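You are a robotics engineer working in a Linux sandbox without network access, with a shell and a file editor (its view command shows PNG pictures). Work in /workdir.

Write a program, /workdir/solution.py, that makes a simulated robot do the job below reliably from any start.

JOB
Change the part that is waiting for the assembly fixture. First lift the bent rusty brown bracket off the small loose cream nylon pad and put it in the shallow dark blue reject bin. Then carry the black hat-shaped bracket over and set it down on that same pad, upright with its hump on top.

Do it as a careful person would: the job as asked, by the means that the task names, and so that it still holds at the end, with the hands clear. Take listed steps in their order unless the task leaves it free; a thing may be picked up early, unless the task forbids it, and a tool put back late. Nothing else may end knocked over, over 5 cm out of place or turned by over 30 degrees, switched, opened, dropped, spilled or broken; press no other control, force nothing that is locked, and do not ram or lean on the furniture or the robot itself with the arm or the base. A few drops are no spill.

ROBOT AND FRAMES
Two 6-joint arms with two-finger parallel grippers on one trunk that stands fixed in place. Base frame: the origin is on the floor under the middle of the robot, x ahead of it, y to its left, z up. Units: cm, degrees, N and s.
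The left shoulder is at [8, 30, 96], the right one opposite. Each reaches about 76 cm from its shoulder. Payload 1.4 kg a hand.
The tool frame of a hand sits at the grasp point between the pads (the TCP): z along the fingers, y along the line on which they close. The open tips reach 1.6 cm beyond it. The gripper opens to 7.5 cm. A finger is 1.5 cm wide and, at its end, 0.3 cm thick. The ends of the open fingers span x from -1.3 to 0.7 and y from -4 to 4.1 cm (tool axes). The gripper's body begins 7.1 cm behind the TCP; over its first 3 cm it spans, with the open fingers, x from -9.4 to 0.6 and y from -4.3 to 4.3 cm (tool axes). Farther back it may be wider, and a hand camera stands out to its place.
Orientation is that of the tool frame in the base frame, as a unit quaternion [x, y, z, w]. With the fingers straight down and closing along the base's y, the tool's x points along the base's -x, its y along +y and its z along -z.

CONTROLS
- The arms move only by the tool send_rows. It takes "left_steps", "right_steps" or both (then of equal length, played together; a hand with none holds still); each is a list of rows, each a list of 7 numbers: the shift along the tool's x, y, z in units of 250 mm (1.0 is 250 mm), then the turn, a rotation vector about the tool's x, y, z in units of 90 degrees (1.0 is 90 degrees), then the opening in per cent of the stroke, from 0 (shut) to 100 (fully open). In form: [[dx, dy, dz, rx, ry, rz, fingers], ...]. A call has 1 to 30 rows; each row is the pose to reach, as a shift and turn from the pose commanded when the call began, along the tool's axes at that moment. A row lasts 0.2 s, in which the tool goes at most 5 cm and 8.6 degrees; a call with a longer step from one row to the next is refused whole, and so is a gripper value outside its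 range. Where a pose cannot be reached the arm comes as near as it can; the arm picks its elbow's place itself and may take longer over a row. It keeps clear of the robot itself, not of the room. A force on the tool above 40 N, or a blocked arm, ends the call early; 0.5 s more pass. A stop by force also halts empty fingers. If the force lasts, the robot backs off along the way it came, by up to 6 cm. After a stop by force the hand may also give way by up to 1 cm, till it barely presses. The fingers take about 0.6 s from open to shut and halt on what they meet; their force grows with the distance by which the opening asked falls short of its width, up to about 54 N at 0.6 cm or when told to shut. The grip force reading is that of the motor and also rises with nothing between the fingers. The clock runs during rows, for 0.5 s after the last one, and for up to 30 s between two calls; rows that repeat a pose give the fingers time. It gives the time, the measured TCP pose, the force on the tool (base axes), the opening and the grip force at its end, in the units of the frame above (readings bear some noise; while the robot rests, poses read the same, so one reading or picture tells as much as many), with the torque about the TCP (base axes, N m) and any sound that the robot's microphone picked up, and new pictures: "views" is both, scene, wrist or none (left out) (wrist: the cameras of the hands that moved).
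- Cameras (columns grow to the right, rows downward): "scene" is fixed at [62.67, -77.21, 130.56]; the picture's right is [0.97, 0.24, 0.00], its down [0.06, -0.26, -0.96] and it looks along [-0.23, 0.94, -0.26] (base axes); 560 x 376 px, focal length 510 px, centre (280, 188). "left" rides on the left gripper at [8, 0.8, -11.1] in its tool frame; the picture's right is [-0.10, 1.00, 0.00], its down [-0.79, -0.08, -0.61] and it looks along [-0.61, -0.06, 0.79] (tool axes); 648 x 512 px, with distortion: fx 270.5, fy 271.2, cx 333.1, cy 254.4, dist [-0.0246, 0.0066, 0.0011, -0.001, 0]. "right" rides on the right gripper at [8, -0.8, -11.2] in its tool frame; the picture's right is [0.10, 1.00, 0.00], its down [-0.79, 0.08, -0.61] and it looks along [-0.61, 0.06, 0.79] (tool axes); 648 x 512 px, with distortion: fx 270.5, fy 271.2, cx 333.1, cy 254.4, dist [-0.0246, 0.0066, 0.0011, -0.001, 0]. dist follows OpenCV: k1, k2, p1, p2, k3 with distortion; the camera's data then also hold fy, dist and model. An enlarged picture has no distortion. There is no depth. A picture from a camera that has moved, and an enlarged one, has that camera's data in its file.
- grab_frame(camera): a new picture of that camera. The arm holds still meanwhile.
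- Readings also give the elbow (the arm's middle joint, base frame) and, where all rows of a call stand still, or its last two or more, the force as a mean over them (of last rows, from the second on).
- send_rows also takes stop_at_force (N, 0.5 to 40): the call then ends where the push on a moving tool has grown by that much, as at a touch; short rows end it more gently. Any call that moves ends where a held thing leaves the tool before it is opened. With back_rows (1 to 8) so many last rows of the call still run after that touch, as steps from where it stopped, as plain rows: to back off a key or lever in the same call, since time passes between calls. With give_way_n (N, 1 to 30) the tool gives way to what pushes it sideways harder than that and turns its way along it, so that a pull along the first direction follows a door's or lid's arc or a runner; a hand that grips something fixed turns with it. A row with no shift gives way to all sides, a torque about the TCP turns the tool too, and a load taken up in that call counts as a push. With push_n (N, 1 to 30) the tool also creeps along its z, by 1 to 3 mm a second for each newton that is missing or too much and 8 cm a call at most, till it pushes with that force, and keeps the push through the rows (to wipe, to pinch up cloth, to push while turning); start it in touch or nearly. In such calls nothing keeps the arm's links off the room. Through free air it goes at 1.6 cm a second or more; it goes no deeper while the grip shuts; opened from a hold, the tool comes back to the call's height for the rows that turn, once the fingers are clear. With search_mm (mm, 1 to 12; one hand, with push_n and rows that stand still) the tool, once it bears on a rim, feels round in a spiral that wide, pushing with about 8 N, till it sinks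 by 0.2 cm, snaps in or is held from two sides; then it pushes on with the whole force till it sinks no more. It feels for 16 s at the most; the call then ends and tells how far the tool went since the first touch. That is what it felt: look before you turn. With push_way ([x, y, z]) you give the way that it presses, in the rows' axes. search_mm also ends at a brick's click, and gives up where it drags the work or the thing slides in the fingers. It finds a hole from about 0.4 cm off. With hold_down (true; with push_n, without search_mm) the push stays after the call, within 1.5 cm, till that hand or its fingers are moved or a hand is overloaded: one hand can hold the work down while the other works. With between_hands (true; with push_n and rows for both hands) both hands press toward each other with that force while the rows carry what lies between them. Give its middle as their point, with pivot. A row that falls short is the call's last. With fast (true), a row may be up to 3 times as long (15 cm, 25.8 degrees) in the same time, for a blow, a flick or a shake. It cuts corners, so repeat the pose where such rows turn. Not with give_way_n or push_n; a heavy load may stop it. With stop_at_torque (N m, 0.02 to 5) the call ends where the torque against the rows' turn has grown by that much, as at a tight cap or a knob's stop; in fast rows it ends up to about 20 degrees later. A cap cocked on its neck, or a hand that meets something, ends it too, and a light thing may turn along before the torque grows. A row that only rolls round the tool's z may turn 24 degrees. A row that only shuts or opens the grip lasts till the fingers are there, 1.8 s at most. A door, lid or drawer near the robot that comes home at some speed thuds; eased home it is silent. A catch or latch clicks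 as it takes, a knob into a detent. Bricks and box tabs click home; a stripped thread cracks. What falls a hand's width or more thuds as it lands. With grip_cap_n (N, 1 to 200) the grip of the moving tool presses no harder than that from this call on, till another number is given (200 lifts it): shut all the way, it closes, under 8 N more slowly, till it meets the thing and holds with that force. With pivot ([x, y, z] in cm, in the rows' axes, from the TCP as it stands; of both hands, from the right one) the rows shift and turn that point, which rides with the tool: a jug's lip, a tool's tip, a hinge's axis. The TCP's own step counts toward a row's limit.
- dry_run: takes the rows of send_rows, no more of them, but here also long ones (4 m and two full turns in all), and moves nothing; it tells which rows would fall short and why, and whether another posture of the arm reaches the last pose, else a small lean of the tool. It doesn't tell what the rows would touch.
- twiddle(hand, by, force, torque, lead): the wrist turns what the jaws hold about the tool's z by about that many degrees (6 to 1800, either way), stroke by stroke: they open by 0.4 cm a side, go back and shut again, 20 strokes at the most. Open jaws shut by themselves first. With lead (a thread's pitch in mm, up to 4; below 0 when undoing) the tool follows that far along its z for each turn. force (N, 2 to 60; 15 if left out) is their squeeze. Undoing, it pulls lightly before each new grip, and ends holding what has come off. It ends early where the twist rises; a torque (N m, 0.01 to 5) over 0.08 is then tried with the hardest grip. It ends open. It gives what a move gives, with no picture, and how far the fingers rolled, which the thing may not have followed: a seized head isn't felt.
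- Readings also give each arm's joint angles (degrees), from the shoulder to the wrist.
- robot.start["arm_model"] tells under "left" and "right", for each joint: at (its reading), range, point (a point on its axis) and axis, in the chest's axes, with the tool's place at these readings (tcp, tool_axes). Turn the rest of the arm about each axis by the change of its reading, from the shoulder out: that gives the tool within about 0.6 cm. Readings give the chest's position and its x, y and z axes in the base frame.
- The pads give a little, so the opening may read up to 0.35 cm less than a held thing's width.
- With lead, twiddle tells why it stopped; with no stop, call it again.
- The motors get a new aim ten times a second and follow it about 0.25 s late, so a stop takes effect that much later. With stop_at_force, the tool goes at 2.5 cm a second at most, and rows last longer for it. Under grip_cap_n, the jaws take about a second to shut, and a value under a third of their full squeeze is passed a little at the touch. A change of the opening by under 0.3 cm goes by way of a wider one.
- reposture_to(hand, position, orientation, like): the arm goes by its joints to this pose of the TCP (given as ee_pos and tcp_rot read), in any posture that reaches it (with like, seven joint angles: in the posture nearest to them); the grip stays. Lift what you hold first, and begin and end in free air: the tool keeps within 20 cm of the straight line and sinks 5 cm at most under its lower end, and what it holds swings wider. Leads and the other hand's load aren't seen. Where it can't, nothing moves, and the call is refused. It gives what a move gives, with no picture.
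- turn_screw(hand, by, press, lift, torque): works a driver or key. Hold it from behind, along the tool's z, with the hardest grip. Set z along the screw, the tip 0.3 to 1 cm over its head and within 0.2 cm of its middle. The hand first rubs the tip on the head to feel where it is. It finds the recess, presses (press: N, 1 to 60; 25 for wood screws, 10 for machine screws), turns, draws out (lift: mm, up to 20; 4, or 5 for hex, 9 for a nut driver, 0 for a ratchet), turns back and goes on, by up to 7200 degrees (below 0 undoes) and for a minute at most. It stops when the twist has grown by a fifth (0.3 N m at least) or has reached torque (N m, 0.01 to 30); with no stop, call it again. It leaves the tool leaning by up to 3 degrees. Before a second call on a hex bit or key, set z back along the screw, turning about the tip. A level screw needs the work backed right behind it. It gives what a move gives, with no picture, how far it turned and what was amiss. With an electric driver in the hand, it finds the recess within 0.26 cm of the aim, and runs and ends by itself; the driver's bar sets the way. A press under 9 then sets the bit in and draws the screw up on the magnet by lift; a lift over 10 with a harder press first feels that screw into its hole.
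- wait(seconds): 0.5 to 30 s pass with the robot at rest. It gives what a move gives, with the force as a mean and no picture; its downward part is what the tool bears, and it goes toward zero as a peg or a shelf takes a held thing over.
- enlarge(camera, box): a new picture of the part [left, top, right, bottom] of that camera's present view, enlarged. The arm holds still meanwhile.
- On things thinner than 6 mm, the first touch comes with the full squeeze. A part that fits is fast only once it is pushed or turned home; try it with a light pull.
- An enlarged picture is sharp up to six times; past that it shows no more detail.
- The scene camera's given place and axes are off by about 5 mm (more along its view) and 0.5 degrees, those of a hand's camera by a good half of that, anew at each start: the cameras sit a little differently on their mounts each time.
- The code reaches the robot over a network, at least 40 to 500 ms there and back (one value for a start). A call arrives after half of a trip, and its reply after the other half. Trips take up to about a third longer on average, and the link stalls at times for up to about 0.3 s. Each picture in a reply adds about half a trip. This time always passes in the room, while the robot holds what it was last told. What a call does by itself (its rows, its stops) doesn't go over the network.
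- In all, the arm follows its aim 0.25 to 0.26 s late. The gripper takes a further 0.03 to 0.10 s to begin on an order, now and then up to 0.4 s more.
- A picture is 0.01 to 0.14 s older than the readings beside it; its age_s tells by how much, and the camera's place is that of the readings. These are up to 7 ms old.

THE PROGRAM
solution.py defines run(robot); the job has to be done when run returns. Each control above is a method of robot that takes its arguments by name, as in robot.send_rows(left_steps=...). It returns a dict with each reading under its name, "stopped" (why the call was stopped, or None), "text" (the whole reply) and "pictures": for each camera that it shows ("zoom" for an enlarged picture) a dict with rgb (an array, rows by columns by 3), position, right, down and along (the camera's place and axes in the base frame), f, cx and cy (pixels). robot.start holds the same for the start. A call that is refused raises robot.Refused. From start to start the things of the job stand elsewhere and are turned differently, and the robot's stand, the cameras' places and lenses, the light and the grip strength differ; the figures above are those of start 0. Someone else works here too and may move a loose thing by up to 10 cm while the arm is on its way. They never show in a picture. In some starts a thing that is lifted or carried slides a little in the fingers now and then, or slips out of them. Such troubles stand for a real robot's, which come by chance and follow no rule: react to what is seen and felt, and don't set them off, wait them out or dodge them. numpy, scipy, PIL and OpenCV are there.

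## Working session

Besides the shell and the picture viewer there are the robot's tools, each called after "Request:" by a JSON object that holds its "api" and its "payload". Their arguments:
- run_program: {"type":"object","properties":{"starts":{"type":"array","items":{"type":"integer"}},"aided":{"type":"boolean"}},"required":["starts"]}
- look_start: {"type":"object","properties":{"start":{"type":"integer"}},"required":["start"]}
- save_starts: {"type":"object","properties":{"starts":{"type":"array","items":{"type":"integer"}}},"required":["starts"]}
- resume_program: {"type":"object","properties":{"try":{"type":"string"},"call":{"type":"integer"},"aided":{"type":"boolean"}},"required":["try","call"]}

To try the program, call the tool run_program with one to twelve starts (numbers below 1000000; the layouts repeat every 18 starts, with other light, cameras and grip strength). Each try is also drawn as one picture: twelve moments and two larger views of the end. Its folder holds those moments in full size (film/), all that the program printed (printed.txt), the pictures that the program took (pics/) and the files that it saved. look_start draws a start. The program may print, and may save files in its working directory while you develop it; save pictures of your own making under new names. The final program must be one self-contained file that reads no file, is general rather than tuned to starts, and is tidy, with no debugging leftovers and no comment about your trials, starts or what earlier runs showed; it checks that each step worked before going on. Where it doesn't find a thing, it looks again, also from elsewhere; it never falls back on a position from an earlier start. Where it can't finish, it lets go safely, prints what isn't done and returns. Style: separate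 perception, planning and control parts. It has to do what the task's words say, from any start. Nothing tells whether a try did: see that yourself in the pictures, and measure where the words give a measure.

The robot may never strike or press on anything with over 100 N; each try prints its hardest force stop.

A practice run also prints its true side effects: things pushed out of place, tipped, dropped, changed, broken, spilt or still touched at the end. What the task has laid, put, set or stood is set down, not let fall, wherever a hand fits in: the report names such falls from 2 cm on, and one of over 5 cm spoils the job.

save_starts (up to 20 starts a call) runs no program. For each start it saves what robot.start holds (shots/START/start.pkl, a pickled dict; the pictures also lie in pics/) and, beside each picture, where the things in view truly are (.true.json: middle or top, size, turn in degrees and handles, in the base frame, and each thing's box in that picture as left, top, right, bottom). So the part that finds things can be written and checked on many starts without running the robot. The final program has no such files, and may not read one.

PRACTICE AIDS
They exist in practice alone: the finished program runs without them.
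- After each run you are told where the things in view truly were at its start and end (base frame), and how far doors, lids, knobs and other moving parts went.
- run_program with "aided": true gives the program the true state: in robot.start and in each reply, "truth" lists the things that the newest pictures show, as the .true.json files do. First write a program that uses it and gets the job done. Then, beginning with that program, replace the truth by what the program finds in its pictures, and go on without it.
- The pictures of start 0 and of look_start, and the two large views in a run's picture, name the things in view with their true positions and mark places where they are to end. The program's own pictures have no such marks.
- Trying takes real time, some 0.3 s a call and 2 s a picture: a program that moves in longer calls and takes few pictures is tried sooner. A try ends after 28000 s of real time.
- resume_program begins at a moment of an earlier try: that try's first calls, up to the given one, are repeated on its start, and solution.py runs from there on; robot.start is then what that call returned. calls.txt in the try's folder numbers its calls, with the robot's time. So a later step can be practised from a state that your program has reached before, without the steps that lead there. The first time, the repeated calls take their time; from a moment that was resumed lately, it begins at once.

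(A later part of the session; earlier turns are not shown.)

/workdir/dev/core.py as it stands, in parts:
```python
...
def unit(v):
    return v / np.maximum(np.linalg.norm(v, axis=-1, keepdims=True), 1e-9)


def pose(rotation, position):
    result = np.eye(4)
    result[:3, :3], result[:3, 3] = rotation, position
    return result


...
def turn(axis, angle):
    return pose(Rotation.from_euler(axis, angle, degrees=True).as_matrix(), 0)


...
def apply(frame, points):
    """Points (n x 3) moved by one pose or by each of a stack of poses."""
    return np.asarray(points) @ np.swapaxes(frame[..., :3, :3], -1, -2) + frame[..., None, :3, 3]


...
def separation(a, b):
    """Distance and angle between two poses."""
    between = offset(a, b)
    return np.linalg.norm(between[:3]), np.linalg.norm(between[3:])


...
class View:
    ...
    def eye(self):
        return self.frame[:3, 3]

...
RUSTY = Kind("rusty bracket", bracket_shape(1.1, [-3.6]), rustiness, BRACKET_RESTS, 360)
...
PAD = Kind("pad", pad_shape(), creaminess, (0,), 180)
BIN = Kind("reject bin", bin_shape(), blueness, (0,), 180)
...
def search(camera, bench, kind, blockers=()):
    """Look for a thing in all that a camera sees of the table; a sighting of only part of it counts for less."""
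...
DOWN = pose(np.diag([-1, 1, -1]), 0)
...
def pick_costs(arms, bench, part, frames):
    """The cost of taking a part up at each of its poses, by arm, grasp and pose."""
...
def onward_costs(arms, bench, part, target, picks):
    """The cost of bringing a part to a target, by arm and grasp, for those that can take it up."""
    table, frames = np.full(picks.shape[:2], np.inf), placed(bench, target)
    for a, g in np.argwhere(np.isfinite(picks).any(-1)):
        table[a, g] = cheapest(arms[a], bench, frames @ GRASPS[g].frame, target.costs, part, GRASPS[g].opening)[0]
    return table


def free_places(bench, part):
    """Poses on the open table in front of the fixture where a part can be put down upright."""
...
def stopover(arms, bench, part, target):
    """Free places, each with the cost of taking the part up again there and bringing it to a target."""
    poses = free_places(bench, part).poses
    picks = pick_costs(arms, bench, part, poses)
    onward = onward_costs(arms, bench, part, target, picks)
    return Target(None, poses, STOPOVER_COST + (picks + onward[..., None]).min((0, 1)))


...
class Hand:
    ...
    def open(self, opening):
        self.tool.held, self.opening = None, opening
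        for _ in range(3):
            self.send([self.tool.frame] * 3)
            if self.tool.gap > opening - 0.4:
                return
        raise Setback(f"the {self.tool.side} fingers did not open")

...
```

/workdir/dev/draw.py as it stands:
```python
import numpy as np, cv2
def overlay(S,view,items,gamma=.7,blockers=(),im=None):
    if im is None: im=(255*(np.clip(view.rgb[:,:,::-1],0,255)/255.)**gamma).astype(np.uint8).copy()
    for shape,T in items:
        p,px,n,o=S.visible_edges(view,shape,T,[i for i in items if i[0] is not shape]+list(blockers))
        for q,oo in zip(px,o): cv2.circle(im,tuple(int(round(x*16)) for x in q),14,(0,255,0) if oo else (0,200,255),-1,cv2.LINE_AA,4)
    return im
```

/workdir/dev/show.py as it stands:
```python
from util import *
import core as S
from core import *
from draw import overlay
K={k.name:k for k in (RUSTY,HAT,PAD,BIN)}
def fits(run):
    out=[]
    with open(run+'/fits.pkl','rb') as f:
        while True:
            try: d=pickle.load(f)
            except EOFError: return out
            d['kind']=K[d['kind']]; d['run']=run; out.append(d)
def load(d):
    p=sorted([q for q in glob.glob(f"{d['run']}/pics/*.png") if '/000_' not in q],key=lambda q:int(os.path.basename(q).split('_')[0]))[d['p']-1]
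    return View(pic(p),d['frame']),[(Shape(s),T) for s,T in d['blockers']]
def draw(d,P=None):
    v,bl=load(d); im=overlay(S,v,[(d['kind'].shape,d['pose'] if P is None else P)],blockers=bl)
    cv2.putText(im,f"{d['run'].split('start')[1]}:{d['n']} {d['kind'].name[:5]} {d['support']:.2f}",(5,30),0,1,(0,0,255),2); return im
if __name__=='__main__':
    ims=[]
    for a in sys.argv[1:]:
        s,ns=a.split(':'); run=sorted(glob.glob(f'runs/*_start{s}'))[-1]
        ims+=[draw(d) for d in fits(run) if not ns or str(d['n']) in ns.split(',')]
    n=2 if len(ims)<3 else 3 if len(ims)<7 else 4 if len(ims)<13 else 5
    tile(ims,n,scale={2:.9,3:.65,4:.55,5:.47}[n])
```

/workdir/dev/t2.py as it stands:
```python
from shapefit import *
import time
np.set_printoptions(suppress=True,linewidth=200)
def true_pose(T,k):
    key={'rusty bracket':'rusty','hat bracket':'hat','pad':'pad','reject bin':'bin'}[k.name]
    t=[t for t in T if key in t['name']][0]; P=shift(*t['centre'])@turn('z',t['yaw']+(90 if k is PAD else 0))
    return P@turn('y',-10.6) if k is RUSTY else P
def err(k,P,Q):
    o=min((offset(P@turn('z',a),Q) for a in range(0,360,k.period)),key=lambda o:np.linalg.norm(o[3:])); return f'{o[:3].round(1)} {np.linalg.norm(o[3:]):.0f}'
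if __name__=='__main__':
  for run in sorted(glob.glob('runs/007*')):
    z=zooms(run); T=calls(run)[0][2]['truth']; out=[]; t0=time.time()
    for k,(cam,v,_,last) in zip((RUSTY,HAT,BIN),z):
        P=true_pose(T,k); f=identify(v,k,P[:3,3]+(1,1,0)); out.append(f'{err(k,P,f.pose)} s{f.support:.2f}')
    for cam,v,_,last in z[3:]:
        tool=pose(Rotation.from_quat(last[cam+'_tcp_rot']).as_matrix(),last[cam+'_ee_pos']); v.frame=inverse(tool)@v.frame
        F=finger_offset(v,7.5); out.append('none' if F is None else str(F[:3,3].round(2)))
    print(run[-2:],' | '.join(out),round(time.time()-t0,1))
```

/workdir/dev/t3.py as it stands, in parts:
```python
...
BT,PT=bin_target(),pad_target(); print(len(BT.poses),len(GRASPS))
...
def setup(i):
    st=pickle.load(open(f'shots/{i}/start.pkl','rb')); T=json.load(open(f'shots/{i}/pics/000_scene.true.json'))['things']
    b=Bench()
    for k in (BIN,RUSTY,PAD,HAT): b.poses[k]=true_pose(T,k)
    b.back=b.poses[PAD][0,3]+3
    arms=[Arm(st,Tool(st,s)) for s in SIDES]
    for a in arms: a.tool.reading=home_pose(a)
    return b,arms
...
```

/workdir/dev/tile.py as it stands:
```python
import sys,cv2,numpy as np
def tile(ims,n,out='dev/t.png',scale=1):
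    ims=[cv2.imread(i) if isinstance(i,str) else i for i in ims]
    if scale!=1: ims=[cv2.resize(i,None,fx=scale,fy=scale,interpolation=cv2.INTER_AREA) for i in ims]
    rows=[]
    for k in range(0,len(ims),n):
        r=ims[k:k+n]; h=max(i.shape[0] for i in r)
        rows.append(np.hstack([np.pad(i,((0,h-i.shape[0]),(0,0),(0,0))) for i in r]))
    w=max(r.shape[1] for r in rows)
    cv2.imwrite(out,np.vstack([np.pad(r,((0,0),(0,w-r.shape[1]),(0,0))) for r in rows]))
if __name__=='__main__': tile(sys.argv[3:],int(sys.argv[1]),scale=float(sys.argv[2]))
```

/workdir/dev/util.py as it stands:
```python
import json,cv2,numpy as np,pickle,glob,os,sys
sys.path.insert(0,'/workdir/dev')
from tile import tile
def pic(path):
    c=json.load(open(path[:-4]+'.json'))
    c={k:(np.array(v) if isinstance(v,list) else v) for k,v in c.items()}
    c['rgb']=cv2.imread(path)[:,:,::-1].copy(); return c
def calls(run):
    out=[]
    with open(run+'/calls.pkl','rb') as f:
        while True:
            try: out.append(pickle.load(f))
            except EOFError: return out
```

```bash
cd /workdir; grep -v -E "fingers|reject bin \[.*s0" runs/013_start4/log.txt | awk -F'[[ ]' '$2>=78' | grep -v "mv r [234] " | cut -c1-128
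```

```text
[78 111s]    track hat bracket [ 51.  -32.9  91.4] y112 t0 s0.95 v1.00 d[ 0.  -0.1  0.3] [-0. -0. -0.]
[78 111s]    align r same drift [-0.5  0.4  0.6] twist [-6. -3.  1.]
[80 115s]     mv r 7 [ 50.7 -32.2  92.3] h-68 r-0 l36 err [-0.  -0.1  0.1] 0 gap 6.4 F [ 1. -0.  2.] 
[81 115s]    track hat bracket [ 50.9 -32.7  91. ] y112 t0 s0.94 v1.00 d[-0.   0.  -0.1] [-0. -0.  0.]
[81 115s]    align r same drift [-0.5  0.4  0.7] twist [-6. -3.  1.]
[82 117s]     mv r 6 [ 50.7 -32.1  92.5] h-68 r-0 l36 err [ 0.  -0.1 -0.2] 0 gap 4.35 F [-3. -0.  0.] 
[83 120s]     mv r 6 [ 50.8 -32.2  96. ] h-68 r0 l36 err [ 0.2  0.  -0.2] 0 gap 0.78 F [5. 2. 1.] stopped in row 6 (right hand):
[84 123s]     mv r 14 [ 50.9 -32.2 104. ] h-68 r7 l39 err [ 0.1 -0.1 -0.8] 1 gap 0.0 F [-1. -1. -3.] 
[88 125s]    identify hat bracket [ 49.8 -29.5  90.1] y109 t13 s0.83 v0.33 
[89 125s]    identify hat bracket [ 51.1 -32.7  91. ] y112 t1 s0.72 v0.78 
[90 125s]    identify hat bracket [ 62.6 -79.4  94.8] y106 t91 s0.57 v1.00 
[91 125s]    identify hat bracket [ 67.9 -57.1  88.8] y159 t68 s0.55 v1.00 
[92 125s]    identify hat bracket [ 57.9 -69.5  92.7] y-8 t7 s0.62 v0.41 
[94 144s]     mv r 21 [ 24.5 -30.  105. ] h-0 r0 l12 err [ 0.3 -0.1  0.3] 2 gap 6.4 F [ 3. -2.  4.] 
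[96 144s]    identify hat bracket [ 50.9 -32.7  90.5] y112 t1 s0.92 v0.99 
[98 153s]     mv r 16 [ 50.9 -32.7 106. ] h-4 r-0 l25 err [-0.5  0.2  0.1] 1 gap 6.4 F [1. 0. 2.] 
[100 153s]    identify hat bracket [ 44.5 -29.4  92.9] y20 t96 s0.63 v0.45 
[101 153s]    identify hat bracket [ 55.2 -59.   95.3] y83 t126 s0.71 v0.65 
[102 153s]    identify hat bracket [ 65.5 -33.8  91.6] y-1 t6 s0.46 v1.01 
[103 153s]    identify hat bracket [68.8 -7.9 93.5] y45 t101 s0.45 v1.01 
[104 153s]    identify hat bracket [69.7 -8.1 92.2] y37 t173 s0.41 v1.01 
[105 171s]     mv r 15 [ 51.8 -57.  106.1] h2 r-13 l34 err [ 0.4 -0.1  0.5] 1 gap 6.4 F [-3.  1. -0.] 
[108 172s]    identify hat bracket [ 72.9 -59.1  93.8] y108 t113 s0.52 v1.00 
[109 172s]    identify hat bracket [ 44.8 -53.1  86.9] y18 t90 s0.02 v0.09 
[112 178s]    identify hat bracket [ 63.  -57.9  93.1] y-1 t10 s0.60 v1.00 
[113 178s]    identify hat bracket [ 42.6 -51.6  88.5] y1 t100 s0.56 v0.07 
[116 183s]    identify hat bracket [ 50.3 -29.4  94.2] y112 t9 s0.92 v0.37 
[117 183s]    identify hat bracket [ 66.2 -34.4  93.6] y39 t18 s0.60 v1.00 
[118 183s]    identify hat bracket [ 61.5 -58.2  93.5] y-10 t11 s0.46 v0.93 
[119 183s]    identify hat bracket [ 45.3 -52.2  90. ] y82 t89 s0.02 v0.07 
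[120 195s]     mv r 13 [ 51.1 -32.8 106. ] h-4 r-0 l26 err [0.2 0.  0.5] 0 gap 6.4 F [ 7. -0.  5.] 
[122 195s]    identify hat bracket [ 65.4 -33.7  93.5] y179 t171 s0.58 v1.00 
[123 195s]    identify hat bracket [ 50.2 -30.5  91.2] y111 t8 s0.84 v0.98 
[123 195s] GRASP hat bracket right [ 50.  -29.9  92.3] h-69 r0 l36 op6.4 c0.0 sp4.2 rm3.8
[124 204s]     mv r 20 [ 50.  -29.9 106.2] h-68 r12 l41 err [ 0.3  0.1 -0.5] 0 gap 6.4 F [6. 2. 2.] 
[125 206s]     mv r 6 [ 50.  -29.9  97.3] h-69 r0 l36 err [-0.1 -0.2  0.9] 1 gap 6.4 F [-7. -1. -2.] 
[126 206s]    track hat bracket [ 55.2 -30.6  91.2] y111 t0 s0.95 v1.00 d[ 5.  -0.1  0.1] [-0.  0.  0.]
[126 206s]    align r SLID drift [-0.5  0.4  0.6] twist [-6. -2.  1.]
[126 206s] GRASP hat bracket right [ 54.5 -30.8  92.6] h21 r-0 l44 op6.4 c0.3 sp9.8 rm3.3
[127 212s]     mv r 25 [ 54.5 -30.8  98.1] h21 r0 l44 err [-0.2 -0.  -0.5] 1 gap 6.4 F [-6.  1. -2.] 
[128 212s]    track hat bracket [ 54.7 -28.3  90. ] y115 t17 s0.34 v1.00 d[-0.5  2.2 -1.1] [ 6. 16.  5.]
[128 212s] SETBACK the hat bracket is not where it was
[129 215s]     mv r 12 [ 54.2 -30.9 104. ] h21 r1 l43 err [0.3 0.1 0.2] 1 gap 6.4 F [-4.  1. -3.] 
[133 216s]    identify hat bracket [67.  22.5 94.5] y69 t12 s0.75 v1.00 
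[134 216s]    identify hat bracket [ 66.3 -33.5  90.1] y3 t170 s0.65 v1.00 
[135 216s]    identify hat bracket [71.1 -3.5 90.4] y66 t103 s0.52 v1.00 
[136 216s]    identify hat bracket [ 57.1 -25.5  87.9] y113 t170 s0.63 v1.00 
[137 216s]    identify hat bracket [56.  -5.1 94.1] y-176 t75 s0.63 v1.00 
[139 233s]     mv r 18 [ 24.5 -30.  105. ] h0 r0 l12 err [ 0.4 -0.3  0.2] 1 gap 6.4 F [ 1. -1.  2.] 
[141 233s]    identify hat bracket [53.4 17.5 90.3] y142 t83 s0.74 v0.52 
[142 233s]    identify hat bracket [ 59.  -28.2  90.5] y112 t1 s0.88 v1.00 
[144 242s]     mv r 19 [ 55.  -28.4 106. ] h2 r0 l33 err [-0.1 -0.   0.6] 0 gap 6.4 F [5. 1. 5.] 
[146 242s]    identify hat bracket [ 51.7 -28.8  93.8] y109 t12 s0.49 v0.51 
[147 242s]    identify hat bracket [ 63.5 -33.   94.7] y-0 t173 s0.45 v1.00 
[148 242s]    identify hat bracket [ 63.3 -11.7  95.3] y41 t97 s0.44 v1.01 
[149 242s]    identify hat bracket [ 66.2 -45.3  92.4] y85 t9 s0.22 v1.00 
[150 242s]    identify hat bracket [59.8  5.1 85.8] y112 t160 s0.59 v0.50 
[153 254s]    identify hat bracket [ 59.8 -56.7  92.5] y89 t94 s0.55 v0.73 
[154 254s]    identify hat bracket [ 70.2 -33.4  91.6] y-179 t8 s0.56 v1.00 
[155 254s]    identify hat bracket [ 58.4 -26.   91. ] y112 t8 s0.79 v1.00 
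[156 254s]    identify hat bracket [ 62.5 -51.5  94.1] y0 t124 s0.56 v0.99 
[156 254s] GRASP hat bracket right [ 57.7 -26.3  92.6] h22 r-0 l44 op6.4 c0.3 sp10.2 rm3.3
[157 266s]     mv r 9 [ 57.7 -26.3 106.3] h22 r-0 l44 err [-0.1 -0.3 -2.1] 3 gap 6.4 F [-4. -0. -6.] 
[158 268s]     mv r 7 [ 57.7 -26.3  97.6] h22 r-0 l44 err [0.8 0.1 1.7] 2 gap 6.4 F [ 4. -0.  1.] 
[159 268s]    track hat bracket [ 58.1 -26.6  89.4] y114 t10 s0.79 v0.90 d[-0.3 -0.6 -1.7] [7. 7. 2.]
[159 268s]    align r SLID drift [-0.5  0.4  2.1] twist [ 1. -7. -5.]
[159 268s] GRASP hat bracket right [ 58.7 -28.1  92.6] h24 r-0 l44 op6.4 c0.3 sp7.0 rm3.3
[160 270s]     mv r 5 [ 58.7 -28.1 100.7] h24 r-0 l44 err [-0.2  0.4  0.7] 1 gap 6.4 F [-6.  1. -2.] 
[162 271s]    track hat bracket [ 59.1 -27.8  91.6] y113 t1 s0.79 v1.00 d[-0.3 -0.   0.5] [ 1. -0. -1.]
[162 271s]    align r same drift [-0.2  0.5  1.6] twist [ 1. -6. -7.]
[163 274s]     mv r 7 [ 58.7 -28.1  95. ] h24 r-0 l44 err [0.3 0.2 0.5] 1 gap 6.4 F [0. 0. 0.] 
[167 277s]    track hat bracket [ 59.4 -27.8  91. ] y114 t0 s0.91 v1.01 d[ 0.  -0.  -0.1] [-0. -0. -0.]
[167 277s]    align r same drift [-0.2  0.5  1.6] twist [ 0. -6. -7.]
[170 282s]     mv r 7 [ 58.7 -28.1  92.6] h24 r-0 l44 err [ 0.2 -0.   0.8] 1 gap 6.4 F [5. 0. 1.] 
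[173 284s]    track hat bracket [ 59.4 -27.6  91.1] y114 t0 s0.82 v0.97 d[-0.   0.2 -0. ] [-0.  0.  0.]
[173 284s]    align r same drift [-0.2  0.3  1.7] twist [ 0. -6. -6.]
[174 286s]     mv r 6 [ 58.5 -28.3  92.5] h24 r0 l44 err [0.1 0.1 0.1] 0 gap 4.83 F [-3. -0.  1.] 
[175 288s]     mv r 6 [ 58.6 -28.2  96.4] h24 r0 l44 err [-0.4 -0.2 -1.4] 2 gap 4.83 F [ 6.  0. -1.] 
[176 288s] SLIDE True [0.16 0.   0.06] [-0. -0.  0.] gap 4.83 tip [-0.01  0.41 -0.11]
[178 290s] GOAL pad [56.7 -7.4 94. ] h48 r0 l44 [57.5 -6.6 92.5] y138 t0 c0.8 sp4.3 rm3.0
[181 294s]     mv r 5 [ 52.6 -28.3 101. ] h24 r0 l44 err [0.1 0.1 0.3] 0 gap 4.83 F [ 8. -0.  2.] 
[183 296s]     mv r 6 [ 51.8 -19.1 101. ] h35 r0 l44 err [-0.6 -0.2 -0. ] 1 gap 4.83 F [-4. -0. -3.] 
[185 298s]     mv r 6 [ 50.8  -7.7 101. ] h48 r0 l44 err [ 0.4 -0.   0.6] 1 gap 4.81 F [0. 0. 0.] 
[186 298s] SLIDE True [ 0.23 -0.   -0.54] [-11.   8.  -6.] gap 4.81 tip [0.09 0.65 0.3 ]
[187 300s]     mv r 1 [ 50.7  -7.4 101. ] h48 r0 l44 err [0.2 0.  0.4] 1 gap 4.81 F [-1. -1. -1.] 
[188 300s] SLIDE True [-0.28  0.28  0.01] [ 3.  3. 11.] gap 4.81 tip [-0.16  0.68  0.29]
[189 302s]     mv r 5 [ 56.7  -7.4 101. ] h48 r0 l44 err [-0.4  0.5 -1. ] 2 gap 4.81 F [6. 3. 4.] 
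[190 302s] SLIDE True [ 0.33  1.1  -0.28] [1. 0. 7.] gap 4.81 tip [-0.3   1.85  0.3 ]
[192 303s] SLIDE True [-0.1  -0.37  0.09] [-0. -0. -2.] gap 4.81 tip [-0.27  1.45  0.29]
[193 303s]    track hat bracket [58.  -5.3 99.1] y149 t12 s0.60 v0.86 d[-0. -0.  0.] [ 0.  0. -0.]
[193 303s]    track pad [58.7 -5.3 91.2] y2 t2 s0.95 v1.00 d[1.2 1.3 0.5] [ 2. -1.  4.]
[193 303s]    align r same drift [-1.3 -0.6  1.3] twist [ 4. -4. -4.]
[193 303s] GOAL pad [56.2 -8.6 94.2] h45 r0 l56 [57.5 -6.6 92.5] y146 t0 c2.7 sp8.9 rm1.8
[194 306s]     mv r 6 [56.  -8.2 99.1] h44 r-0 l47 err [-0.2 -0.2 -1.3] 2 gap 4.81 F [ 3.  1. -3.] 
[195 308s]     mv r 6 [56.2 -8.6 96.2] h45 r0 l55 err [0.2 0.2 0.8] 1 gap 4.81 F [11.  3.  1.] 
[197 312s]     mv r 13 [ 56.4  -8.5 104. ] h45 r-0 l57 err [ 0.1  0.2 -0.7] 0 gap 0.0 F [-0. -1. -2.] 
[201 314s]    identify hat bracket [58.  -7.1 91.8] y129 t2 s0.89 v0.71 
[203 324s]     mv r 23 [ 24.5 -30.  105. ] h0 r0 l12 err [ 0.4 -0.   0.1] 1 gap 6.37 F [4. 1. 2.] 
[203 324s] END
```

```bash
cd /workdir; python3 dev/show.py 4:88,89,100,101,116,123,128,133,146,159,193,201; ls runs/013_start4/pics | grep -E "right.png" | tr '\n' ' '
```

```text
000_right.png 018_right.png 022_right.png 104_right.png 120_right.png 130_right.png 134_right.png 139_right.png 146_right.png 159_right.png 173_right.png 181_right.png 233_right.png 
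```

View /workdir/dev/t.png

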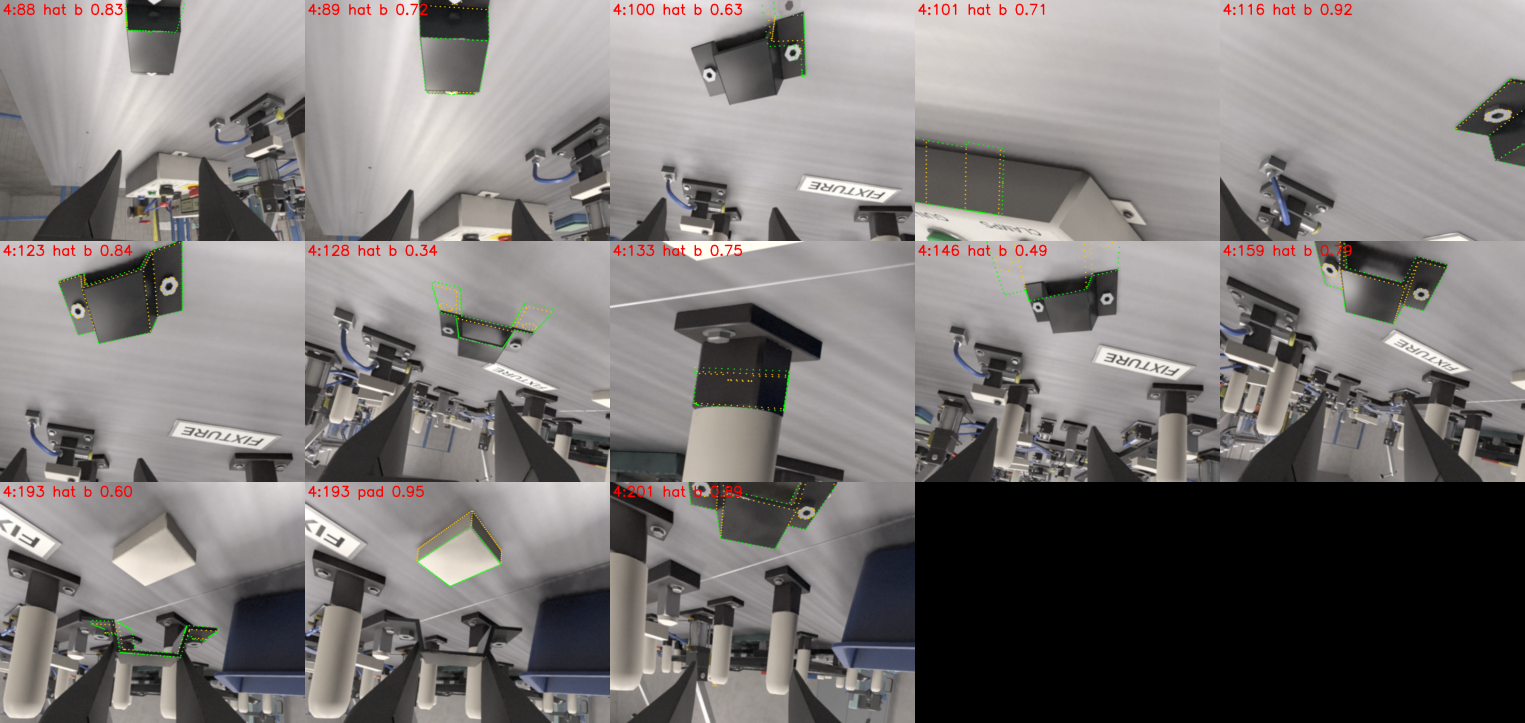

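```bash
cd /workdir; cat > dev/t7.py <<'E'
from util import *
from core import *
import re
np.set_printoptions(suppress=True,linewidth=200)
num=lambda s:[float(x) for x in re.findall(r'-?\d+\.?\d*',s)]
res={k:[] for k in ('tool','base','swivel','neck','pitch')}; dr=[]
for run in sorted(glob.glob('runs/*/log.txt')):
    last={}; prev={}
    for l in open(run):
        m=re.search(r'mv (\w) \d+ (\[.*?\] h\S+ r\S+ l\S+)',l)
        if m: x,y,z,h,r,le=num(m[2]); last[m[1]]=pose(Rotation.from_euler('ZXY',[h,r,-le],degrees=True).as_matrix(),(x,y,z))@DOWN
        m=re.search(r'align (\w) same drift (\[.*?\]) twist (\[.*?\])',l)
        if m:
            s=m[1]; T=last[s]; tw=np.array(num(m[3])); foot=np.array([6,30 if s=='l' else -30])
            w=apply(T,[(-4.4,0,-19)])[0]; hd=np.degrees(np.arctan2(w[1]-foot[1],w[0]-foot[0])); Z=turn('z',hd)[:3,:3]
            z=T[:3,2]; xx=unit(np.cross(Z[:,1],z)); N=np.column_stack([xx,np.cross(z,xx),z]); P=np.column_stack([xx,Z[:,1],np.cross(xx,Z[:,1])])
            F=dict(tool=T[:3,:3],base=np.eye(3),swivel=Z,neck=N,pitch=P); e=T[:3,:3]@tw
            if s in prev and separation(prev[s][0],T)[1]>25:
                o={k:np.linalg.norm(F[k].T@e-prev[s][1][k].T@prev[s][2]) for k in F}
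                for k in F: res[k].append(o[k])
                print(run[5:-8],s,int(separation(prev[s][0],T)[1]),(prev[s][1]['pitch'].T@prev[s][2]).round(),(P.T@e).round(),prev[s][3],num(m[2]))
            prev[s]=(T,F,e,num(m[2]))
for k in res: print(k,np.sqrt(np.mean(np.square(res[k]))).round(1),np.max(res[k]).round(1))
E
python3 dev/t7.py
```

```text
010_start1 l 90 [-3.  1.  3.] [-0.  2.  1.] [0.7, 1.5, -0.2] [0.7, 1.5, -0.3]
010_start2 r 87 [-1.  1. -1.] [-1. -0.  0.] [-0.7, 1.3, -0.4] [-0.0, -1.1, 0.1]
010_start2 r 31 [-1. -0.  0.] [-2.  1. -3.] [-0.1, -1.1, 0.1] [-1.2, -0.5, -0.0]
010_start2 r 33 [-2.  1. -3.] [-1. -1. -2.] [-1.2, -0.5, -0.0] [-0.2, 0.6, 0.0]
010_start3 r 33 [-3. -3.  7.] [-3.  1.  5.] [-0.5, -0.7, 0.7] [-0.7, -0.4, 0.6]
010_start5 r 76 [-0.  2. -6.] [-0. -6. -4.] [1.8, 1.4, -0.1] [0.4, 0.9, 0.3]
010_start5 r 51 [-0. -7. -5.] [ 1. -1. -7.] [0.3, 1.1, 0.3] [0.3, 1.1, 0.5]
013_start0 l 60 [-3.  3.  4.] [-1.  3.  2.] [-0.4, -1.7, -0.6] [-1.6, -1.7, -0.5]
013_start0 l 90 [-0.  4.  5.] [-2.  3.  5.] [-0.9, -0.2, -0.8] [-0.1, -1.0, -1.0]
013_start0 l 27 [-2.  2.  4.] [-1.  2.  3.] [0.4, 1.5, -0.8] [0.2, -1.9, -0.6]
013_start1 l 42 [-1.  1.  3.] [0. 2. 1.] [0.4, 0.7, -0.1] [0.6, 0.9, 0.1]
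013_start4 r 92 [ 1. -6. -3.] [-1. -8. -5.] [-0.5, 0.4, 0.7] [-0.2, 0.5, 1.6]
013_start7 r 50 [-0. -5.  2.] [-4. -3.  1.] [0.0, 0.3, 1.3] [-1.4, -1.1, 1.2]
013_start7 r 33 [-4. -3.  1.] [-3. -4.  0.] [-1.4, -1.1, 1.2] [-2.2, -0.4, 1.2]
013_start8 l 30 [-1. -1.  2.] [-1. -2.  2.] [-0.6, -0.1, 0.7] [-0.5, -0.7, 0.6]
013_start8 r 92 [ 3.  0. -1.] [ 2.  2. -2.] [-0.1, 0.9, 0.3] [0.4, 1.1, -0.2]
013_start9 l 88 [ 1.  1. -0.] [ 0. -1. -1.] [-2.0, 0.3, -0.3] [-2.2, 0.1, -0.3]
013_start9 r 32 [-0.  4.  4.] [0. 5. 3.] [-1.4, 0.3, -1.1] [-1.5, -0.3, -1.4]
tool 3.7 11.0
base 4.1 7.4
swivel 3.7 8.4
neck 3.0 8.3
pitch 3.4 7.8
```

```bash
cd /workdir; grep -v -E "fingers" runs/013_start7/log.txt | awk -F'[[ ]' '($2>=28 && $2<=64) || ($2>=98 && $2<=102) || $2<16' | grep -v -E "mv . [2345] .*gap 7.5" | cut -c1-128; python3 dev/show.py 7:52,53,54,64,102; ls runs/013_start7/film
```

```text
[1 2s]     mv l 4 [24.5 37.6 88.5] h-0 r-0 l0 err [ 0.1 -0.1 -0. ] 0 gap 7.49 F [8. 1. 0.] 
[2 4s]     mv l 11 [ 24.5  37.6 105. ] h-0 r3 l8 err [-0.2  0.  -0.3] 1 gap 7.49 F [-1. -0. -3.] 
[3 6s]     mv l 6 [ 24.5  30.  105. ] h-0 r0 l12 err [0.  0.  0.4] 1 gap 7.49 F [ 2. -0.  2.] 
[4 8s]     mv r 5 [ 24.5 -30.1  88.5] h0 r-0 l-0 err [ 0.2 -0.  -0.1] 0 gap 7.49 F [ 4.  0. -0.] 
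[5 11s]     mv r 12 [ 24.5 -30.1 105. ] h0 r-0 l9 err [-0.   0.  -0.3] 1 gap 7.49 F [ 0. -1. -2.] 
[6 12s]     mv r 2 [ 24.5 -30.  105. ] h-0 r-0 l12 err [-0.1 -0.   0.4] 0 gap 7.49 F [ 2. -1.  2.] 
[8 12s]    identify reject bin [51.8 15.  94.9] y49 t0 s0.70 v1.00 
[9 12s]    identify reject bin [63.8 21.9 98.9] y130 t5 s0.49 v0.76 
[10 12s]    identify reject bin [ 43.3 -64.7  95.7] y39 t2 s0.56 v0.59 
[12 12s]    identify rusty bracket [58.5 -9.5 91.7] y-90 t11 s0.81 v1.00 
[14 12s]    identify hat bracket [ 50.8 -31.5  90.7] y23 t0 s0.91 v1.00 
[14 12s] GRASP rusty bracket right [ 57.7 -10.6  92.6] h0 r8 l44 op7.5 c2.0 sp8.7 rm1.6
[15 27s]     mv r 23 [ 57.7 -11.3 105.4] h0 r8 l44 err [-0.3 -0.2  0.5] 0 gap 7.49 F [-3. -1. -1.] 
[28 46s]     mv r 3 [ 57.6 -10.5  97.4] h1 r8 l48 err [0.1 0.  0.1] 0 gap 6.57 F [-2. -1. -4.] 
[29 46s] GOAL reject bin [48.4 16.5 93.4] h49 r-0 l47 [48.4 18.  92.8] y-41 t19 c8.9 sp1.3 rm0.7
[30 49s]     mv r 6 [ 57.6 -10.5 106.4] h1 r8 l48 err [-0.2 -0.2  1.2] 1 gap 6.57 F [ 3. -0.  1.] 
[32 51s]     mv r 6 [ 55.4  -4.2 106.4] h12 r6 l48 err [ 0.2 -0.1  0.2] 1 gap 6.57 F [-8. -5. -6.] 
[34 54s]     mv r 6 [ 50.8   9.6 106.4] h37 r3 l54 err [-0.1 -0.3  0.1] 1 gap 6.57 F [1. 0. 0.] 
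[36 56s]     mv r 6 [ 48.4  16.5 106.4] h49 r-0 l60 err [ 0.3  0.1 -0.2] 0 gap 6.57 F [0. 1. 0.] 
[38 56s]    track rusty bracket [ 48.7  18.1 105.7] y-45 t22 s0.84 v0.91 d[ 0.  0. -0.] [-1.  1. -0.]
[38 56s]    track reject bin [53.2 16.5 95.1] y46 t2 s0.92 v0.40 d[1.4 1.5 0.1] [ 2. -0. -3.]
[38 56s]    align r same drift [-1.4 -1.1  1.2] twist [-4. -3.  1.]
[38 56s] GOAL reject bin [46.2 18.5 92.7] h50 r9 l49 [46.1 19.9 92.2] y-41 t10 c9.4 sp0.8 rm0.6
[39 59s]     mv r 6 [ 46.7  17.1 105.2] h52 r4 l60 err [0.2 0.  0.2] 1 gap 6.57 F [-1. -3. -1.] 
[40 61s]     mv r 5 [ 46.2  18.5 104.7] h52 r9 l61 err [-0.1  0.1  0. ] 0 gap 6.57 F [-5. -8. -4.] 
[41 61s]    track reject bin [51.8 15.  94.9] y49 t0 s0.65 v1.00 d[ 0.1  0.  -0.1] [-0. -0.  0.]
[43 61s]    identify reject bin [51.8 15.  94.9] y49 t0 s0.64 v1.00 
[44 61s]    identify reject bin [ 48.6 -83.3  93.5] y113 t0 s0.44 v0.06 
[45 61s]    identify reject bin [ 37.5 -69.4  93.7] y39 t1 s0.53 v0.60 
[46 67s]     mv r 6 [ 46.2  18.5 102.9] h51 r9 l59 err [-0.1  0.1  0.8] 1 gap 6.57 F [-2. -2. -0.] 
[47 69s]     mv r 6 [ 46.2  18.5 100.1] h51 r9 l56 err [-0.1  0.2 -0.2] 0 gap 6.57 F [-3. -3. -1.] 
[48 70s]     mv r 3 [46.2 18.5 99.7] h51 r9 l56 err [-0.1  0.  -0.2] 0 gap 6.57 F [-1. -0.  2.] 
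[49 70s]    track reject bin [51.8 15.  94.9] y49 t0 s0.62 v1.00 d[ 0.   0.  -0.1] [-0. -0.  0.]
[51 70s]    identify reject bin [51.9 15.  94.9] y49 t0 s0.63 v1.00 
[52 70s]    identify reject bin [ 48.5 -83.3  93.7] y112 t0 s0.44 v0.07 
[53 70s]    identify reject bin [ 36.1 -70.4  93.3] y39 t2 s0.52 v0.60 
[54 75s]     mv r 6 [46.2 18.5 97.6] h51 r9 l54 err [0.  0.  0.3] 0 gap 6.57 F [-7. -9. -3.] 
[55 78s]     mv r 6 [46.2 18.5 94.7] h50 r9 l51 err [-0.1  0.1  0.9] 0 gap 6.57 F [3. 2. 3.] 
[56 79s]     mv r 3 [46.2 18.5 94.2] h50 r9 l51 err [0.1 0.2 1.5] 2 gap 6.57 F [1. 1. 6.] 
[57 81s]     mv r 6 [46.2 18.5 94.2] h50 r9 l51 err [0.1 0.2 1.4] 1 gap 6.57 F [-4. -5.  7.] 
[58 83s]     mv r 5 [46.2 18.5 94.2] h50 r9 l51 err [0.1 0.2 1.4] 2 gap 6.57 F [-1. -1. 10.] 
[59 85s]     mv r 5 [46.2 18.5 94.2] h50 r9 l51 err [-0.3 -0.2 -0.9] 2 gap 6.57 F [ 1.  1. -0.] stopped in row 5 (right hand): t
[60 86s]     mv r 5 [46.2 18.5 92.1] h50 r9 l49 err [-0.3 -0.2  1.1] 0 gap 6.57 F [-1. -1. -0.] stopped in row 3 (right hand): t
[61 88s]     mv r 5 [46.2 18.5 92.1] h50 r9 l49 err [-0.3 -0.1  1.1] 0 gap 6.57 F [-2. -4. -1.] stopped in row 5 (right hand): t
[62 89s]     mv r 3 [45.9 18.3 93.1] h50 r10 l49 err [ 0.1 -0.1  0. ] 0 gap 7.49 F [-4. -4. -2.] 
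[63 94s]     mv r 20 [ 46.   18.3 105.1] h52 r9 l61 err [ 0.1 -0.  -0.9] 1 gap 7.49 F [4. 5. 3.] 
[64 94s]    track rusty bracket [45.8 19.8 91.5] y-41 t0 s0.00 v0.00 d[0. 0. 0.] [0. 0. 0.]
[64 94s] SETBACK the rusty bracket does not show where it was set down
[98 165s]     mv l 17 [ 24.5  30.  105.7] h-0 r-0 l12 err [0.3 0.1 0.1] 1 gap 7.49 F [ 2. -1.  1.] 
[99 166s]     mv l 2 [ 24.5  30.  105. ] h-0 r0 l12 err [-0.3 -0.   0. ] 0 gap 7.49 F [ 1. -2.  0.] 
[99 166s] GRASP hat bracket right [ 50.2 -31.8  92.3] h23 r0 l40 op6.4 c0.0 sp9.6 rm3.9
[100 170s]     mv r 16 [ 50.2 -31.8 105. ] h23 r0 l40 err [-0.5 -0.   0. ] 1 gap 6.42 F [-4.  2. -2.] 
[101 172s]     mv r 6 [ 50.2 -31.8  97.3] h23 r0 l40 err [ 0.6 -0.1  0.7] 1 gap 6.42 F [2. 0. 3.] 
[102 172s]    track hat bracket [ 55.9 -31.9  90.5] y21 t20 s0.53 v1.01 d[ 5.1 -0.4 -0.6] [ 11. -16.  -2.]
[102 172s]    align r FAIL drift [-1.4 -1.1  1.2] twist [-4. -3.  1.]
[102 172s] SETBACK the hat bracket is not where it was
00_0s.png
01_13s.png
02_27s.png
03_51s.png
04_62s.png
05_78s.png
06_94s.png
07_109s.png
08_134s.png
09_176s.png
10_210s.png
11_245s.png
```

```bash
cd /workdir; cat dev/t3.py; ls runs/013_start7/pics | grep png | sed -n 14,32p | tr '\n' ' '; python3 dev/tile.py 2 1.1 runs/013_start7/film/0[45]*.png
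```

```text
from t2 import *
BT,PT=bin_target(),pad_target(); print(len(BT.poses),len(GRASPS))
def hl(T):
    e=Rotation.from_matrix((T@DOWN)[:3,:3]).as_euler('ZXY',degrees=True); return f'{T[:3,3].round(0)} h{e[0]:.0f} r{e[1]:.0f} l{-e[2]:.0f}'
def setup(i):
    st=pickle.load(open(f'shots/{i}/start.pkl','rb')); T=json.load(open(f'shots/{i}/pics/000_scene.true.json'))['things']
    b=Bench()
    for k in (BIN,RUSTY,PAD,HAT): b.poses[k]=true_pose(T,k)
    b.back=b.poses[PAD][0,3]+3
    arms=[Arm(st,Tool(st,s)) for s in SIDES]
    for a in arms: a.tool.reading=home_pose(a)
    return b,arms
def simulate(b,arms,say=print):
    worst=9;n=0
    for part,tg in ((RUSTY,BT),(HAT,PT)):
        for k in range(4):
            t0=time.time(); p=plan_pick(arms,b,part,tg); n+=1
            if p is None: say('   NO PLAN',part.name); return 'noplan '+part.name
            a=arms[p[0]]; g,_,op,_=choose_grasp(a,b,part,p[1]); T=b.poses[part]@g; t1=time.time()
            r0=route(a,b,backed_off(T,HOVER),op); a.tool.gap=4.8 if op<7 else 6.7
            s=f'   {part.name[:3]} {a.tool.side[0]} {op} {hl(T)} sp{a.spare(T):.1f} rm{hand_room(b,T,part,op):.1f}'; worst=min(worst,hand_room(b,T,part,op))
            a.tool.reading=a.within_reach(raised(T,HOVER)); a.tool.held=part; a.tool.grip=g
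            goal=choose_goal(a,b,p[1]); P=placed(b,goal); T=P@g
            r=route(a,b,raised(T,HOVER),a.tool.gap); worst=min(worst,hand_room(b,T,part,op))
            if r is None or r0 is None: say(s,hl(T),'NO ROUTE',r0 is None); return 'noroute'
            top=max(np.concatenate(r),key=lambda f:f[2,3]); ml=(180-tilt(np.concatenate(r))).max()
            say(s,f'-> {goal.base and goal.base.name[-3:]} {hl(T)} sp{a.spare(T):.1f} rm{hand_room(b,T,part,op):.1f}/{part_room(b,P,part):.1f} tilt{tilt(P):.0f} c{goal[2]:.1f} top{top[2,3]:.0f} l{ml:.0f} legs{len(r)} t{t1-t0:.1f}/{time.time()-t1:.1f}')
            b.poses[part]=b.grounded(part,P,30); a.tool.held=None; a.tool.reading=a.within_reach(raised(T,HOVER))
            if route(a,b,home_pose(a),op) is None: say('   NO WAY HOME'); return 'nohome'
            a.tool.reading=home_pose(a)
            if goal.base: break
        else: return 'loop'
    return f'ok n{n} room{worst:.1f}'
if __name__=='__main__':
    for i in map(int,sys.argv[1:]) if sys.argv[1:] else range(18):
        print(i); simulate(*setup(i))
029_zoom.png 033_zoom.png 035_zoom.png 037_zoom.png 040_zoom.png 042_zoom.png 044_zoom.png 046_right.png 049_zoom.png 051_scene.png 052_zoom.png 053_zoom.png 054_zoom.png 059_zoom.png 060_scene.png 061_zoom.png 062_zoom.png 063_zoom.png 077_zoom.png 
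```

View /workdir/dev/t.png

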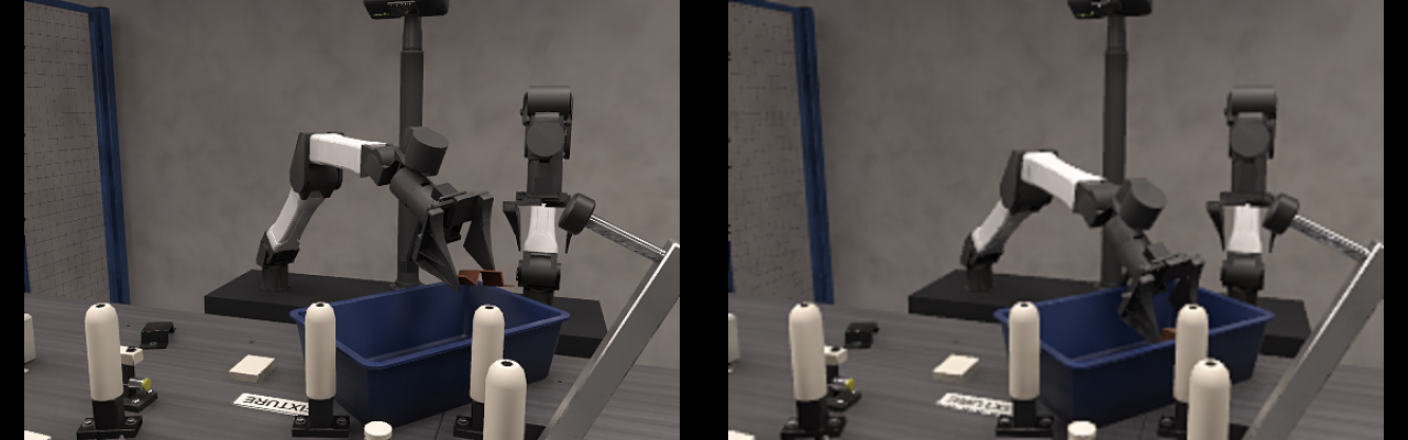

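```bash
cd /workdir; sed -i 's/^from t2 import \*/from t6 import *\nnp.set_printoptions(suppress=True,linewidth=200)/' dev/t3.py; cat > dev/t8.py <<'E'
from t3 import *
for i in (2,5,7,8,10):
    b,arms=setup(i); part=RUSTY
    picks=pick_costs(arms,b,part,b.poses[part][None]); on=onward_costs(arms,b,part,BT,picks)
    print(i,'bin',b.poses[BIN][:2,3],'pad',b.poses[PAD][:2,3],'pick',picks.min((1,2)).round(1),'direct',(picks[...,0]+on).min(1).round(1))
    poses=free_places(b,part).poses; p2=pick_costs(arms,b,part,poses); o2=onward_costs(arms,b,part,BT,p2)
    print('  pick2',p2.min((1,2)).round(1),'onward',o2.min(1).round(1),'both',(p2+o2[...,None]).min((1,2)).round(1))
    so=stopover(arms,b,part,BT); print('  via',(picks[...,0]+onward_costs(arms,b,part,so,picks)).min(1).round(1))
E
OMP_NUM_THREADS=1 python3 dev/t8.py; python3 dev/t3.py 7
```

```text
10468 122
2 bin [52.7 15.2] pad [ 63.  -13.5] pick [inf  1.] direct [inf 5.6]
  pick2 [0.1 0. ] onward [0.  2.1] both [0.2 2.5]
  via [inf 5.9]
5 bin [47.5 17. ] pad [53.  -7.5] pick [8.  2.2] direct [10.   5.4]
  pick2 [0.3 0. ] onward [0.  1.7] both [0.3 2.1]
  via [ inf 10.7]
7 bin [51.8 15.2] pad [58.  -9.7] pick [10.8  4.1] direct [12.  10.8]
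  pick2 [0. 0.] onward [0.  5.2] both [0.4 6. ]
  via [23.3 23.3]
8 bin [49.6 22.6] pad [58.  -0.5] pick [7.5 6.4] direct [ 9.3 16.3]
  pick2 [0. 0.] onward [0.  4.8] both [0. 5.]
  via [inf inf]
10 bin [45.8 34.4] pad [53.   9.2] pick [2.3 2.6] direct [3.4 inf]
  pick2 [0. 0.] onward [ 0. inf] both [ 0. inf]
  via [23.  23.6]
10468 122
7
   rus r 7.5 [ 57. -11.  93.] h-0 r8 l44 sp9.1 rm1.7 -> bin [48. 16. 94.] h48 r0 l44 sp1.3 rm1.0/5.7 tilt19 c7.0 top107 l57 legs3 t3.3/0.1
   hat r 6.4 [ 50. -32.  92.] h23 r0 l40 sp9.4 rm3.9 -> pad [ 57. -10.  94.] h40 r0 l40 sp5.7 rm2.6/0.1 tilt0 c0.7 top105 l42 legs3 t0.1/0.1
```

```bash
cd /workdir; cat > dev/t9.py <<'E'
from show import *
ims=[]
for run in sorted(glob.glob('runs/01[03]_*')):
    for d in fits(run):
        if d['kind'] is BIN and d['name']=='track' and d['frame'][2,3]<125 and np.linalg.norm(d['frame'][:3,3]-d['pose'][:3,3])<35: ims.append(draw(d))
tile(ims[:12],4,scale=.6)
E
python3 dev/t9.py
```

```text
(no output)
```

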